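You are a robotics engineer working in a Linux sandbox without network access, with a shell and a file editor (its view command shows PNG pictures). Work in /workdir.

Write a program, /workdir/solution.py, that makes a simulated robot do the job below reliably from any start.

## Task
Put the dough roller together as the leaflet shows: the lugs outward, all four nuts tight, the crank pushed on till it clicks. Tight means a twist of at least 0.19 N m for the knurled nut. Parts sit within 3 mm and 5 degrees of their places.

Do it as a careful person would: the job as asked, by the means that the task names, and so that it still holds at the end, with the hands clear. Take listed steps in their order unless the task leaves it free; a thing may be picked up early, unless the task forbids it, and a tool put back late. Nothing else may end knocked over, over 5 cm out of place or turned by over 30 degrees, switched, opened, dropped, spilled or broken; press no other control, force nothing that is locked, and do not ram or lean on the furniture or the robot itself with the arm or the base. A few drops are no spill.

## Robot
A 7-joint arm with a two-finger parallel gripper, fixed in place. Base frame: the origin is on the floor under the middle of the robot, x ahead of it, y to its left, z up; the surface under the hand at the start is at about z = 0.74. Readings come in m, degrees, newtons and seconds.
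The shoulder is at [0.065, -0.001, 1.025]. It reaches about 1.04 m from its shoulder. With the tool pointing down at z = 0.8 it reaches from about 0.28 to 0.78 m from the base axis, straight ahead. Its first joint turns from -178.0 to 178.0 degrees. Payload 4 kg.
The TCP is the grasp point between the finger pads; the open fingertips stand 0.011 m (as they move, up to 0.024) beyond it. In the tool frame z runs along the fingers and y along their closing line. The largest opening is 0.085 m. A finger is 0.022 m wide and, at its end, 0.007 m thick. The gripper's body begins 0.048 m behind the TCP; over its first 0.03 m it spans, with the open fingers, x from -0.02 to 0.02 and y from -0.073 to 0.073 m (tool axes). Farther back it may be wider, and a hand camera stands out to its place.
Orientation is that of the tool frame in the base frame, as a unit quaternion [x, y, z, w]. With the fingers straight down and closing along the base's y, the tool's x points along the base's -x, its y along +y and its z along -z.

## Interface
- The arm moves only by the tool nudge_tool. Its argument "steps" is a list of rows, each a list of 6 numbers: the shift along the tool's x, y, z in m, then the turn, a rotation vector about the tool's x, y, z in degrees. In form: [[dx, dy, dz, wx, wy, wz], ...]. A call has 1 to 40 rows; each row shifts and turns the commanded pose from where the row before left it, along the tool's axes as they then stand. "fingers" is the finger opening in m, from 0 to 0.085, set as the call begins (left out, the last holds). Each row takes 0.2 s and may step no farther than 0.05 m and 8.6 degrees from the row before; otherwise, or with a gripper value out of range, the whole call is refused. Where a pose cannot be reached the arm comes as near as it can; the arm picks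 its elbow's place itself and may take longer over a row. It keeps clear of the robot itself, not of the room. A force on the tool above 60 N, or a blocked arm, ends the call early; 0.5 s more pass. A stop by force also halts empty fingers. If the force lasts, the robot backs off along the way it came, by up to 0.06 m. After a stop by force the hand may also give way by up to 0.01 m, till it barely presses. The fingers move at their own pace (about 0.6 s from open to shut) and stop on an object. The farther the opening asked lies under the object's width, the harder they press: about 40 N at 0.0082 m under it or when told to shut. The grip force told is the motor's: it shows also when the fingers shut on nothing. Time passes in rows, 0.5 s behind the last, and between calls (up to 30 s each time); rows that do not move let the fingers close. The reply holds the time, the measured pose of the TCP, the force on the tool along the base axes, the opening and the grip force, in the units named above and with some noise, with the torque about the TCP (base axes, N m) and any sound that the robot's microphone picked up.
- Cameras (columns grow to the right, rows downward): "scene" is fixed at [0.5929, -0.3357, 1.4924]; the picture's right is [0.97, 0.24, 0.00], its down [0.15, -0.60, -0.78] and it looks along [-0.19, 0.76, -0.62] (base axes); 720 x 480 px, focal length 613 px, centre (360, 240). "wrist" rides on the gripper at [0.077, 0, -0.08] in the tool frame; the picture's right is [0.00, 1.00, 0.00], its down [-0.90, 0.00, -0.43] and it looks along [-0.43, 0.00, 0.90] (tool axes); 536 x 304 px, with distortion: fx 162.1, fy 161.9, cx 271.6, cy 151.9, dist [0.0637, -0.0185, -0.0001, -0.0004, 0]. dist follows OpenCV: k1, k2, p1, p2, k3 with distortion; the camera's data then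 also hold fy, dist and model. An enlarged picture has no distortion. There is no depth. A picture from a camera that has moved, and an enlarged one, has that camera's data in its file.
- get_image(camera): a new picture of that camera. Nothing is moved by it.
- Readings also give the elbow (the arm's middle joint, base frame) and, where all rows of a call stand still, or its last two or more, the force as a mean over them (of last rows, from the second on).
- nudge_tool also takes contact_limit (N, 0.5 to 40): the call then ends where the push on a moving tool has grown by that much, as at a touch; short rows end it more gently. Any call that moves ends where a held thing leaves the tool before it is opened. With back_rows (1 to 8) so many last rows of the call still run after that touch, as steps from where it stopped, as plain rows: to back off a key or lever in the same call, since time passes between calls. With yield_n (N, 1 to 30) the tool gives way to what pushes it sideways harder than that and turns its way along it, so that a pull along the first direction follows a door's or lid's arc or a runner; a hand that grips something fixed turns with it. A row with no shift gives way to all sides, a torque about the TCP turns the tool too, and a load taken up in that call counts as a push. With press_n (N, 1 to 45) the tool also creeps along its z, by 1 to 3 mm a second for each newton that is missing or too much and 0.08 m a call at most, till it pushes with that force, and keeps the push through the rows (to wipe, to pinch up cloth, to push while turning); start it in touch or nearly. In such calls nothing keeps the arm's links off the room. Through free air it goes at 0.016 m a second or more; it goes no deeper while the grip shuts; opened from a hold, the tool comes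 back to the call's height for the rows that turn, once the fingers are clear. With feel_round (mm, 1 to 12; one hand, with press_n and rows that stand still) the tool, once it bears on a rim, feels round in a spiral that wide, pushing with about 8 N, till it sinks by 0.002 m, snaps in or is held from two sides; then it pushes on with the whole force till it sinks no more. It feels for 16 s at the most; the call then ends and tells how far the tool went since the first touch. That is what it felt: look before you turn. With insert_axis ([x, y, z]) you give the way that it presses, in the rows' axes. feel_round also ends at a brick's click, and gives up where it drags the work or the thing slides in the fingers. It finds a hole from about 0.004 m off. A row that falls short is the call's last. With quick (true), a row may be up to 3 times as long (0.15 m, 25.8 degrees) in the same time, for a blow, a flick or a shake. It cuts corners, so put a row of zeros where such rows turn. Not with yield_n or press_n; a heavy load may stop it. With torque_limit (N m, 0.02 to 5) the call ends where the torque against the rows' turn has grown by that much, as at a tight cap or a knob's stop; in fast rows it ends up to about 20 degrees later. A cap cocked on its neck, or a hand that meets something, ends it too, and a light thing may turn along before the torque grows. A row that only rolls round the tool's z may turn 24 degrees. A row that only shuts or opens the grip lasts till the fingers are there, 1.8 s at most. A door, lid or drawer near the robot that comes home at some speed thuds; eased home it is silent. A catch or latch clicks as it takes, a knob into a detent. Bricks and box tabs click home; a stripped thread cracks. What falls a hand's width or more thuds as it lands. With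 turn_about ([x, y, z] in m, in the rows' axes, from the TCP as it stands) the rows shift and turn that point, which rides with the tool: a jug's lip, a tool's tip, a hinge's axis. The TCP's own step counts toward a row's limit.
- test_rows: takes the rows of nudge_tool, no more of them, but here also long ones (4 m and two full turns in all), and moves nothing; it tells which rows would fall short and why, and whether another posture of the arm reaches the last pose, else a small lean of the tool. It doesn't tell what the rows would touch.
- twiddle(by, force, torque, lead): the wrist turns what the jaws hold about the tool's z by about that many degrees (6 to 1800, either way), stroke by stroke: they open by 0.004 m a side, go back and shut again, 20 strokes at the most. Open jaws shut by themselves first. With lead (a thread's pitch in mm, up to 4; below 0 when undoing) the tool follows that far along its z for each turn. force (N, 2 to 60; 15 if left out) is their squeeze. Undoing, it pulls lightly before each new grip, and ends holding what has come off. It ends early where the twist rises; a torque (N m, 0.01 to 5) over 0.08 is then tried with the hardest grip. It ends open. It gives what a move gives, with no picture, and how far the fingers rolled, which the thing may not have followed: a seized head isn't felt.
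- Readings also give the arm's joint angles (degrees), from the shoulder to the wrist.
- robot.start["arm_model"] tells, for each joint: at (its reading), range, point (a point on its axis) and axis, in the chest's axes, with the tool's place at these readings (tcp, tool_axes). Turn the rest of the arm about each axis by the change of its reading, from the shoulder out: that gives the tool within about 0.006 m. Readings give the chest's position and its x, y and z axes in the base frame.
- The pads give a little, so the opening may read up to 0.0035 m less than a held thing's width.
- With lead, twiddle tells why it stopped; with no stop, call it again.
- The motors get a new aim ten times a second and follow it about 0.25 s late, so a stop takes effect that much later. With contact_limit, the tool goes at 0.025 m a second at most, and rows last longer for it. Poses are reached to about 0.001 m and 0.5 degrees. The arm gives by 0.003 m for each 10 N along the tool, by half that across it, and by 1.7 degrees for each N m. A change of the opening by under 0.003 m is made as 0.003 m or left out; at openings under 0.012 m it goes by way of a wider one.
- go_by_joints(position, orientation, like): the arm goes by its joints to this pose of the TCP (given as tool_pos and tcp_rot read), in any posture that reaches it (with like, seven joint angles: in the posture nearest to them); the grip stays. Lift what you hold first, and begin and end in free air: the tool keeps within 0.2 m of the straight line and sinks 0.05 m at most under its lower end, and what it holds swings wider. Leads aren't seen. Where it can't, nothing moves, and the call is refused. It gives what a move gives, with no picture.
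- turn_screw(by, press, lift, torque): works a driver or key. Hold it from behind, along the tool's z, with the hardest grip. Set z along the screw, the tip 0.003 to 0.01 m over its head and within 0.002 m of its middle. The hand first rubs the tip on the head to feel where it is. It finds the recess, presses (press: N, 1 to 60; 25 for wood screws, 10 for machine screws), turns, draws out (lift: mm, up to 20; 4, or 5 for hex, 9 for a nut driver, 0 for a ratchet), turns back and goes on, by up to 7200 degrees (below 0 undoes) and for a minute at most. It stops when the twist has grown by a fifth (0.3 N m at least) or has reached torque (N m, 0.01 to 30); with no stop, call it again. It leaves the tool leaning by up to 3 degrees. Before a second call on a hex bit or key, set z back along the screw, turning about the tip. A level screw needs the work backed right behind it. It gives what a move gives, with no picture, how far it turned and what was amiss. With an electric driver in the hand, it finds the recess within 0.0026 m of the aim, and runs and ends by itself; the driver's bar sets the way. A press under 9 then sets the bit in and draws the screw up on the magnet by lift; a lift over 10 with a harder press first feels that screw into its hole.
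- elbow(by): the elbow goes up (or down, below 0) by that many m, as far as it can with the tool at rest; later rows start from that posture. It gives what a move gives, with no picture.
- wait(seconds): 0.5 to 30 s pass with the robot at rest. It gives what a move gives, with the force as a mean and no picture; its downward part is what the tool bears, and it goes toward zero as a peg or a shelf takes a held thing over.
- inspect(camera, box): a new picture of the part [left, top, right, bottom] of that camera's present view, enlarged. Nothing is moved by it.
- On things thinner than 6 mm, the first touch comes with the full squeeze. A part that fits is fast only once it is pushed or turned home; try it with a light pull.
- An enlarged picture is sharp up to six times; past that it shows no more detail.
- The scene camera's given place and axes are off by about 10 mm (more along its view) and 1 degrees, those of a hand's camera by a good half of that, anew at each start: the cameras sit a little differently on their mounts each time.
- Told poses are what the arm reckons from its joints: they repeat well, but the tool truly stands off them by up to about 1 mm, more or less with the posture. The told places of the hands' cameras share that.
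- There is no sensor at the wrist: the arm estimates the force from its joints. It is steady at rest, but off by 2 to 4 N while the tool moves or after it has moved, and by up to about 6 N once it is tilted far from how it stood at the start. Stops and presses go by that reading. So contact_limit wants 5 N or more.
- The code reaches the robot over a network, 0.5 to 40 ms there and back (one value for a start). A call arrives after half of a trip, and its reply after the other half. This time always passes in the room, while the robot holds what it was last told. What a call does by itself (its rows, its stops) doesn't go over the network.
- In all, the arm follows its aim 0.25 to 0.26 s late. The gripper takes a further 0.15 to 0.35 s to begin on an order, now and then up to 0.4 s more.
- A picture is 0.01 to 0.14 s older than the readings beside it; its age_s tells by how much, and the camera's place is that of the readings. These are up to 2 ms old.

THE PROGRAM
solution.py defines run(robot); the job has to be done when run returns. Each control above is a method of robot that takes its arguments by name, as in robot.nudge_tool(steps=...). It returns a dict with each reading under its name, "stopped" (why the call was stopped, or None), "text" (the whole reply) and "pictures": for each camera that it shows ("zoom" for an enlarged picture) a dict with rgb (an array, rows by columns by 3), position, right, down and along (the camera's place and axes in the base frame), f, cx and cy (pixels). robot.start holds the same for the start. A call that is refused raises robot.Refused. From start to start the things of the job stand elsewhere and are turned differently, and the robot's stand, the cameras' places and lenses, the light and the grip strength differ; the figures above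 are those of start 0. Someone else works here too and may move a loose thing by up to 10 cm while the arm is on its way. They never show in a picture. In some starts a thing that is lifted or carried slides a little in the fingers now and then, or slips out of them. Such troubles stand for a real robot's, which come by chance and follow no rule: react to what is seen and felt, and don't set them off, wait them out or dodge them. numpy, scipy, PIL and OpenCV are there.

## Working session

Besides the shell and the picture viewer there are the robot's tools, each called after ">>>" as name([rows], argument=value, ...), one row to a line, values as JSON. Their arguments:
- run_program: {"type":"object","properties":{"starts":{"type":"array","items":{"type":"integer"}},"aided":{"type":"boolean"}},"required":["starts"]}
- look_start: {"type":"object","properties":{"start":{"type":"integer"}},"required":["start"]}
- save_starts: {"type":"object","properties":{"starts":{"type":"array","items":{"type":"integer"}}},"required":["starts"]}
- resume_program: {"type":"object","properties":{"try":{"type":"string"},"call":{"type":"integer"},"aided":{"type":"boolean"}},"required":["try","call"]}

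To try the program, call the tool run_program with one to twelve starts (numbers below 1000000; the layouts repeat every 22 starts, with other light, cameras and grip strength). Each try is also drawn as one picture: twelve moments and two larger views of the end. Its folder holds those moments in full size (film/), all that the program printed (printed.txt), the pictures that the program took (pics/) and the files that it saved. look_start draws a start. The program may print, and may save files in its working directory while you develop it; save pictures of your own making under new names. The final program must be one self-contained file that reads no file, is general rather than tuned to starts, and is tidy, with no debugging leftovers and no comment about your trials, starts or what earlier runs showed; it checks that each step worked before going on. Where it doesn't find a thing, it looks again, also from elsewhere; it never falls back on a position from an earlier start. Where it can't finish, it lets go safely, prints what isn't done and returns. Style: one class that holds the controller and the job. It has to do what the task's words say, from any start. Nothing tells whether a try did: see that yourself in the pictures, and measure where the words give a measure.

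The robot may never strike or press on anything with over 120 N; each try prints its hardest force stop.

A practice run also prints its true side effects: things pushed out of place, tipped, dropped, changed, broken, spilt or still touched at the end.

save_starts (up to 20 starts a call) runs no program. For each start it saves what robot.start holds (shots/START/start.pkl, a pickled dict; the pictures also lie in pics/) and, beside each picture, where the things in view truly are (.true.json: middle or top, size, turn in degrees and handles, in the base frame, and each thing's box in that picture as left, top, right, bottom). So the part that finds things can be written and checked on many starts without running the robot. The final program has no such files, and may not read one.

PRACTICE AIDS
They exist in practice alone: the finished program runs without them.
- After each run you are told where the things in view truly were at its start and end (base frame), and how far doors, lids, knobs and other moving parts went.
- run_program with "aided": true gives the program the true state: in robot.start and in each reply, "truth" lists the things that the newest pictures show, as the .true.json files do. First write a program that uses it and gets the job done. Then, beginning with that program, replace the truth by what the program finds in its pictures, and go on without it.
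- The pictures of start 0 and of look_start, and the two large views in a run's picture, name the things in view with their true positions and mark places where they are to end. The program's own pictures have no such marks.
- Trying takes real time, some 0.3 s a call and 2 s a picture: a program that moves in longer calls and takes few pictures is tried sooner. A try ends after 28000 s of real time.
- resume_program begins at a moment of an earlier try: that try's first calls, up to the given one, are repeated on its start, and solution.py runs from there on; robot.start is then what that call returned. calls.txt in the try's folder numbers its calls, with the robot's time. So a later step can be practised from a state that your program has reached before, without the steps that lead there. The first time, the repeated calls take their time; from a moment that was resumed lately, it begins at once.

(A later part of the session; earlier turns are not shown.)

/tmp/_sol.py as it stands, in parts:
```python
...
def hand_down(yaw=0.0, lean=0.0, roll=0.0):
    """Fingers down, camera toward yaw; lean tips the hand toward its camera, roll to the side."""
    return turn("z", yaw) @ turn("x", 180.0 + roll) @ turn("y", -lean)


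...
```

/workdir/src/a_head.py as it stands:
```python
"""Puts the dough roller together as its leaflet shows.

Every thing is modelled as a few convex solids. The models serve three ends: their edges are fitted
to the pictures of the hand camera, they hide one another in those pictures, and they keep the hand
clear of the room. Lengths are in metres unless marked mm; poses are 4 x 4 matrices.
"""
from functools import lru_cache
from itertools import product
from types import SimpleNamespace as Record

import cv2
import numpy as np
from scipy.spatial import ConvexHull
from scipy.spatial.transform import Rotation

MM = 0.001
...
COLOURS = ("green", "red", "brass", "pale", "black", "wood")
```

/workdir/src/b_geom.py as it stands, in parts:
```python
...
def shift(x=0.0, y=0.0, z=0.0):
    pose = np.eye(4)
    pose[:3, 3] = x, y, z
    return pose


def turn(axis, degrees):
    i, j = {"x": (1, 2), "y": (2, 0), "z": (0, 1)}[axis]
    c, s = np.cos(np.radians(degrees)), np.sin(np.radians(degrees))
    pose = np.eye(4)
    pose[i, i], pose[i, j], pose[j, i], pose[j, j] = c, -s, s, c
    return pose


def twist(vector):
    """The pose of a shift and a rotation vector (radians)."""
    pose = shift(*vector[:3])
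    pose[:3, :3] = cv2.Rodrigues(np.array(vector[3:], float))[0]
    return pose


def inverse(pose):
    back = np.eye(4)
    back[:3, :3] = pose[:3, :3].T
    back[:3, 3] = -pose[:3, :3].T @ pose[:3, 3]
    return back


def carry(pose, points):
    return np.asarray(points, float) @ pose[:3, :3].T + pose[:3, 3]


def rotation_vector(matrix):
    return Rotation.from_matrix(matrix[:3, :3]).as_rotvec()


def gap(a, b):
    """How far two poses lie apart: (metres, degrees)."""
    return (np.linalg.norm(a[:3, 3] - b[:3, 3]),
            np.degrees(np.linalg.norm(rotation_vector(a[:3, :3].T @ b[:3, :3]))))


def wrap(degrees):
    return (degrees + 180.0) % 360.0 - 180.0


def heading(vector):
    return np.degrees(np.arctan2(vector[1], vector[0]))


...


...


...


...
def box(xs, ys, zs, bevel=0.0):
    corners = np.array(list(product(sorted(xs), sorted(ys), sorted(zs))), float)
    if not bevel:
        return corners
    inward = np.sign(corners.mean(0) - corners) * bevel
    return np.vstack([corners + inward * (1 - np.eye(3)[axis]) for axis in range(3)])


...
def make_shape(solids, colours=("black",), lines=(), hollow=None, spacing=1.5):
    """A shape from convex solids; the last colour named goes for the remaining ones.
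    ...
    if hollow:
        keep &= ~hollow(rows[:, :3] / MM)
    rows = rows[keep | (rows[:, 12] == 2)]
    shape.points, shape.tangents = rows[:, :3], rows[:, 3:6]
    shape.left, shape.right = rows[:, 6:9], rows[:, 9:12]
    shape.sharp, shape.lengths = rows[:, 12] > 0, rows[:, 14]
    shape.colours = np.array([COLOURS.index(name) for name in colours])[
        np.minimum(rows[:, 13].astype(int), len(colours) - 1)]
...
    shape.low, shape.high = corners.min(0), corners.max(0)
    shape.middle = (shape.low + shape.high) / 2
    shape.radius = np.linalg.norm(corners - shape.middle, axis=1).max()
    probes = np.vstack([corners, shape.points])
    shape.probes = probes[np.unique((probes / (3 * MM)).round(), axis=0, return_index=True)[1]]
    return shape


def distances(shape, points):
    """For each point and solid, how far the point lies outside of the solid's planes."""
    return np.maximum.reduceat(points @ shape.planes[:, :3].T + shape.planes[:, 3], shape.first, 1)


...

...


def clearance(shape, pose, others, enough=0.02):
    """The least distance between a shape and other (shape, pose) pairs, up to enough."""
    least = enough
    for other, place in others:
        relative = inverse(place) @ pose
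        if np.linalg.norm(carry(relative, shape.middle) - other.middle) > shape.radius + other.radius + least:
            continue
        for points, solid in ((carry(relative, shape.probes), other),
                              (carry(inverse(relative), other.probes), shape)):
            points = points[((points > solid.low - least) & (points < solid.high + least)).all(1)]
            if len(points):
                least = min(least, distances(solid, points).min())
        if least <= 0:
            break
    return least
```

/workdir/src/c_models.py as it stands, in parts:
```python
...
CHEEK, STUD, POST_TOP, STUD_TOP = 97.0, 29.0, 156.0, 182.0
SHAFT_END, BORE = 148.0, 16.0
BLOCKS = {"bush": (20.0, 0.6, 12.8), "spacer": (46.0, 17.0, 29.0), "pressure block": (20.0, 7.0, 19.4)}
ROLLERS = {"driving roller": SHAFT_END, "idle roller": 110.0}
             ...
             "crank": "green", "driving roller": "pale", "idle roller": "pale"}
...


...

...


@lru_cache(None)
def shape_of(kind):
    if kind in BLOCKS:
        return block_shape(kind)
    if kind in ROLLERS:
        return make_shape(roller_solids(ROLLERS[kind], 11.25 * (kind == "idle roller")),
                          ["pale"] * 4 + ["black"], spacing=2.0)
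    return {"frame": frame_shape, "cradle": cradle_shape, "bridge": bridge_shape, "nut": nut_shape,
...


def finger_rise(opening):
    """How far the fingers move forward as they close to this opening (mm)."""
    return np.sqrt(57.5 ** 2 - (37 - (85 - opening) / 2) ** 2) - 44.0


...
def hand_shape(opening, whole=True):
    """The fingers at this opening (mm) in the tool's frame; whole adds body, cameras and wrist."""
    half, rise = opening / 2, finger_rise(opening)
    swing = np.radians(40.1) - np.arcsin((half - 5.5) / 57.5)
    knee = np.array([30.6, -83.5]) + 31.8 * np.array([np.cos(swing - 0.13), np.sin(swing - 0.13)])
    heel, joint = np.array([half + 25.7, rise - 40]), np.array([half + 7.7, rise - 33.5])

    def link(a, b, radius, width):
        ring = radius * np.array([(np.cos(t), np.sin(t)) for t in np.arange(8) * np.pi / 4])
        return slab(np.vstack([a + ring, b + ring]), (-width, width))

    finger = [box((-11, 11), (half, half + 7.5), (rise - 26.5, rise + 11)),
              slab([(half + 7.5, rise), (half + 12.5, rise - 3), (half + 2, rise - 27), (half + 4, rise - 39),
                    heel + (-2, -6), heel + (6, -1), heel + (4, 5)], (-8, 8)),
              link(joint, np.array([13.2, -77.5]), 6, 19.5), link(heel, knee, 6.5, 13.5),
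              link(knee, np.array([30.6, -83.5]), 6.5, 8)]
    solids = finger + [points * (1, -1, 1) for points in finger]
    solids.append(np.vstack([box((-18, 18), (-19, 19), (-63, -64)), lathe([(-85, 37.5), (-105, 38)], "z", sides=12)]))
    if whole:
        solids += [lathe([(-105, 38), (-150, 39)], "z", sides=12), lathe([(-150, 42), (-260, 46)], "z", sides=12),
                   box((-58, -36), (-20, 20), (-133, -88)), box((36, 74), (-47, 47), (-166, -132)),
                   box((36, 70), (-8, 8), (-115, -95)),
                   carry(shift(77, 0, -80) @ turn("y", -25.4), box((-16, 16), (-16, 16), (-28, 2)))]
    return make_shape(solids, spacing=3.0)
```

```bash
cd /workdir
python3 - <<'E'
s=open('/workdir/src/c_models.py').read()
s=s.replace('''LEAFLET = (420.0, 300.0)
''','''CRADLE_AXIS, CRADLE_LANE = 34.0, 45.0
''')
s=s.replace('''@lru_cache(None)
def shape_of(kind):''','''def leaflet_shape():
    sheet = carry(turn("x", 60), box((-210, 210), (0, 297), (0, 3)))
    return make_shape([sheet], ["pale"], spacing=5.0)


@lru_cache(None)
def shape_of(kind):''')
s=s.replace('''"crank": crank_shape}[kind]()''','''"crank": crank_shape, "leaflet": leaflet_shape}[kind]()''')
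s=s.replace("box((-56, -36), (-18, 18), (-133, -90))","box((-58, -36), (-20, 20), (-133, -88))")
s=s.replace("box((-14, 14), (-14, 14), (-28, 0))","box((-16, 16), (-16, 16), (-28, 2))")
open('/workdir/src/c_models.py','w').write(s)
s=open('/workdir/src/b_geom.py').read()
s=s.replace('''def hand_down(yaw=0.0, lean=0.0, roll=0.0):
    """Fingers down, camera toward yaw; lean tips the hand toward its camera, roll to the side."""
    return turn("z", yaw) @ turn("x", 180.0 + roll) @ turn("y", -lean)
''','''def angle_between(a, b):
    return np.degrees(np.arccos(np.clip(np.dot(a, b), -1, 1)))


def unit(vector):
    return np.asarray(vector, float) / np.linalg.norm(vector)


def between(a, b, step, degrees=6.0):
    """Poses in even steps from a (left out) to b."""
    distance, angle = gap(a, b)
    count = int(max(1, np.ceil(distance / step), np.ceil(angle / degrees)))
    vector = rotation_vector(b[:3, :3] @ a[:3, :3].T)
    poses = [twist(np.r_[0, 0, 0, vector * k / count]) @ a for k in range(1, count + 1)]
    for k, pose in enumerate(poses, 1):
        pose[:3, 3] = a[:3, 3] + (b[:3, 3] - a[:3, 3]) * k / count
    return poses
''')
s=s.replace('''def clearance(shape, pose, others, enough=0.02):
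    """The least distance between a shape and other (shape, pose) pairs, up to enough."""
    least = enough
    for other, place in others:
        relative = inverse(place) @ pose
''','''def lowest(shape, pose):
    return (shape.vertices @ pose[2, :3]).min() + pose[2, 3]


def clearance(shape, pose, others, enough=0.02):
    """The least distance between a shape and other (shape, pose) pairs, up to enough."""
    least = enough
    for other, place in others:
        relative = inverse(place) @ pose
''')
s=s.replace('''    corners = np.vstack(shape.corners)
    shape.low''','''    shape.vertices = corners = np.vstack(shape.corners)
    shape.low''')
open('/workdir/src/b_geom.py','w').write(s)
s=open('/workdir/src/a_head.py').read()
s=s.replace('MM = 0.001\n','MM = 0.001\nUP = np.array([0.0, 0.0, 1.0])\n')
open('/workdir/src/a_head.py','w').write(s)
E
cat > src/e_plan.py <<'E'


# ---------------------------------------------------------------- the arm

def measure_arm(start):
    model = start["arm_model"]
    points = np.array(model["point"] + [model["tcp"]]) + start["chest position"]
    upper, fore, hand = np.linalg.norm(np.diff(points[1::2], axis=0), axis=1)
    limits = np.array(model["range"]) + np.array([8, 6, 6, 6, 6, 5, 12])[:, None] * (1, -1)
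    return Record(shoulder=np.r_[points[0, :2], points[1, 2]], upper=upper, fore=fore, hand=hand, limits=limits)


def posture(arm, tool):
    """The joint angles that reach a tool pose with the elbow up, or None."""
    way = tool[:3, 3] - arm.hand * tool[:3, 2] - arm.shoulder
    span = np.linalg.norm(way)
    cosine = (span ** 2 - arm.upper ** 2 - arm.fore ** 2) / (2 * arm.upper * arm.fore)
    if abs(cosine) >= 1:
        return None
    bend = np.arccos(cosine)
    pitch = np.arccos(way[2] / span) - np.arctan2(arm.fore * np.sin(bend), arm.upper + arm.fore * cosine)
    swing, pitch, bend = heading(way), np.degrees(pitch), np.degrees(bend)
    rest = (turn("z", swing) @ turn("y", pitch + bend))[:3, :3].T @ tool[:3, :3]
    side, fold, roll = heading(rest[:, 2]), angle_between(rest[:, 2], UP), heading(rest[2] * (1, -1, 0))
    if abs(side) > 90:
        side, fold, roll = side + 180, -fold, roll + 180
    joints = wrap(np.array([swing, pitch, 0, bend, -side, fold, -roll]))
    return joints if ((joints > arm.limits[:, 0]) & (joints < arm.limits[:, 1])).all() else None


def strain(arm, tool):
    """How awkward a tool pose is for the arm; infinite out of reach."""
    joints = posture(arm, tool)
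    if joints is None:
        return np.inf
    return (0.15 * angle_between(tool[:3, 2], -UP) + 0.03 * abs(joints[6]) + 0.6 * max(0, 35 - joints[3])
            + 0.4 * max(0, 20 - abs(joints[5])))


def link_points(arm, tool, joints):
    """Points along the middle of the wrist and the forearm."""
    wrist = tool[:3, 3] - arm.hand * tool[:3, 2]
    elbow = arm.shoulder + arm.upper * (turn("z", joints[0]) @ turn("y", joints[1]))[:3, 2]
    return np.vstack([wrist + 0.03 * tool[:3, 2], np.linspace(wrist, elbow, 10)])


def way_up(arm, tool, legs, top):
    """Tool poses along these legs and then up to the height top, keeping within reach; or None."""
    poses = [tool]
    for leg in legs:
        poses.append(shift(*leg) @ poses[-1])
    if any(posture(arm, pose) is None for pose in poses):
        return None
    while poses[-1][2, 3] < top - MM:
        raised = shift(z=min(0.03, top - poses[-1][2, 3])) @ poses[-1]
        outward = unit((raised[:3, 3] - arm.hand * raised[:3, 2] - arm.shoulder) * (1, 1, 0))
        for step in np.r_[0:-0.05:-0.004, 0.004:0.03:0.004]:
            joints = posture(arm, shift(*outward * step) @ raised)
            if joints is not None and joints[3] > 20:
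                break
        else:
            return None
        poses.append(shift(*outward * step) @ raised)
    return poses


def room_along(arm, poses, bodies, obstacles, enough):
    """The least distance of the forearm and of bodies that ride on the tool from the obstacles."""
    least = enough
    for tool in [poses[0]] + [pose for a, b in zip(poses, poses[1:]) for pose in between(a, b, 0.008)]:
        for shape, pose in bodies:
            least = clearance(shape, tool @ pose, obstacles, least)
        if least <= 0:
            return least
    for tool in poses:
        points = link_points(arm, tool, posture(arm, tool))
        for shape, pose in obstacles:
            if shape.radius > 0.15:
                least = min(least, distances(shape, carry(inverse(pose), points)).min() - 0.05)
    return least


# ---------------------------------------------------------------- grips, seats and rests

def grip_lines(kind):
    """Where a part can be pinched: (middle and closing line as a pose's origin and y, width in mm,
    how far the fingertips go past the middle in mm, cost, whether the part can be fitted so)."""
    def at(x, y, z):
        return shift(x * MM, y * MM, z * MM)

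    along_x, along_z = turn("z", 90), turn("x", 90)
    if kind in BLOCKS:
        height, lug_low, lug_high = BLOCKS[kind]
        lug = (lug_low + lug_high) / 2
        return [(at(8.9, 0, lug) @ along_x, 44.2, 6, 0, True), (at(27.2, 0, lug), 14.9, 4.5, 14, True),
                (at(0, 0, height / 2), 36, 6, 8, False), (at(0, 0, height / 2) @ along_z, height, 6, 8, False)]
    if kind in ROLLERS:
        return [(at(-2, 0, 0) @ turn("x", spin), 44, 9, 0, True) for spin in np.arange(0, 180, 5.625)]
    if kind == "nut":
        return [(at(0, 0, 10.4) @ turn("z", spin), 26.2, 6, 0, True) for spin in range(0, 180, 15)]
    if kind == "bridge":
        return [(at(0, 0, 6) @ along_x, 22, 4.5, 0, True), (at(0, 0, 6) @ along_z, 12, 4.5, 0, False)]
    return [(at(2, 0, 0), 24.1, 7, 0, True), (at(21.6, 33, 0) @ along_x, 8.1, 5, 5, False),
            (at(45, 65.8, 0), 24.1, 7, 10, False)]


def grips_for(kind, pose, table):
    """The grips on a lying part that keep the fingertips off the table; pose is the tool's in the part."""
    found = []
    for (line, width, beyond, cost, fits), flip, pitch in product(grip_lines(kind), (0, 180), range(0, 360, 5)):
        tool = pose @ line @ turn("x", flip) @ turn("y", pitch)
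        if tool[2, 2] > -0.42 or (abs(tool[2, 1]) > 0.2 and kind not in ROLLERS):
            continue
        tool = tool @ shift(z=(beyond - 11 - finger_rise(width)) * MM)
        up = unit(UP - tool[2, 1] * tool[:3, 1])
        rise = max(0, table + 2 * MM - lowest(hand_shape(round(width)), tool)) / up[2]
        if rise > 9 * MM:
            continue
        held = inverse(pose) @ shift(*up * rise) @ tool
        skew = angle_between(held[:3, 2], -UP) if kind == "nut" else 0
        found.append(Record(pose=held, width=width, cost=cost + rise / MM, fits=fits and skew < 11, skew=skew))
    return found


def seats_for(kind):
    """For each part of a kind its seat in the frame, and its way in (backward from the seat, in mm)."""
    sides = [shift(-CHEEK * MM) @ turn("z", 180), shift(CHEEK * MM)]
    if kind == "nut":
        return [(side @ shift(0, y * MM, 0.168), (0, 0, 18)) for side in sides for y in (-STUD, STUD)]
    if kind == "crank":
        return [(shift((SHAFT_END - BORE) * MM, 0, 0.090), (BORE + 4, 0, 0))]
    height, entry = {"bush": (70, 90), "driving roller": (90, 78), "spacer": (90, 70), "idle roller": (136, 32),
                     "pressure block": (136, 24), "bridge": (POST_TOP, 30)}[kind]
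    return [(side @ shift(z=height * MM), (0, 0, entry)) for side in ([np.eye(4)] if kind in ROLLERS else sides)]


def twins(kind):
    """The turns of a part in its seat that come to the same."""
    axis, step = {"nut": ("z", 15), "bridge": ("z", 180), "crank": ("x", 10), "driving roller": ("x", 22.5),
                  "idle roller": ("x", 22.5)}.get(kind, ("z", 360))
    return [turn(axis, angle) for angle in np.arange(0, 360, step)]


def rests(kind):
    """The ways in which a part can lie on the table, the upright one first."""
    if kind in BLOCKS:
        turns = [np.eye(4), turn("x", 90), turn("x", -90), turn("y", -90), turn("x", 180)]
    elif kind in ROLLERS:
        turns = [turn("y", 1.3)]
    else:
        turns = [turn("x", angle) for angle in {"nut": (0, 90, 180), "bridge": (0, 90), "crank": (0, 180)}[kind]]
    shape = shape_of(kind)
    return [shift(*-carry(pose, shape.middle)[:2], -lowest(shape, pose)) @ pose for pose in turns]
E
```

```text
(no output)
```

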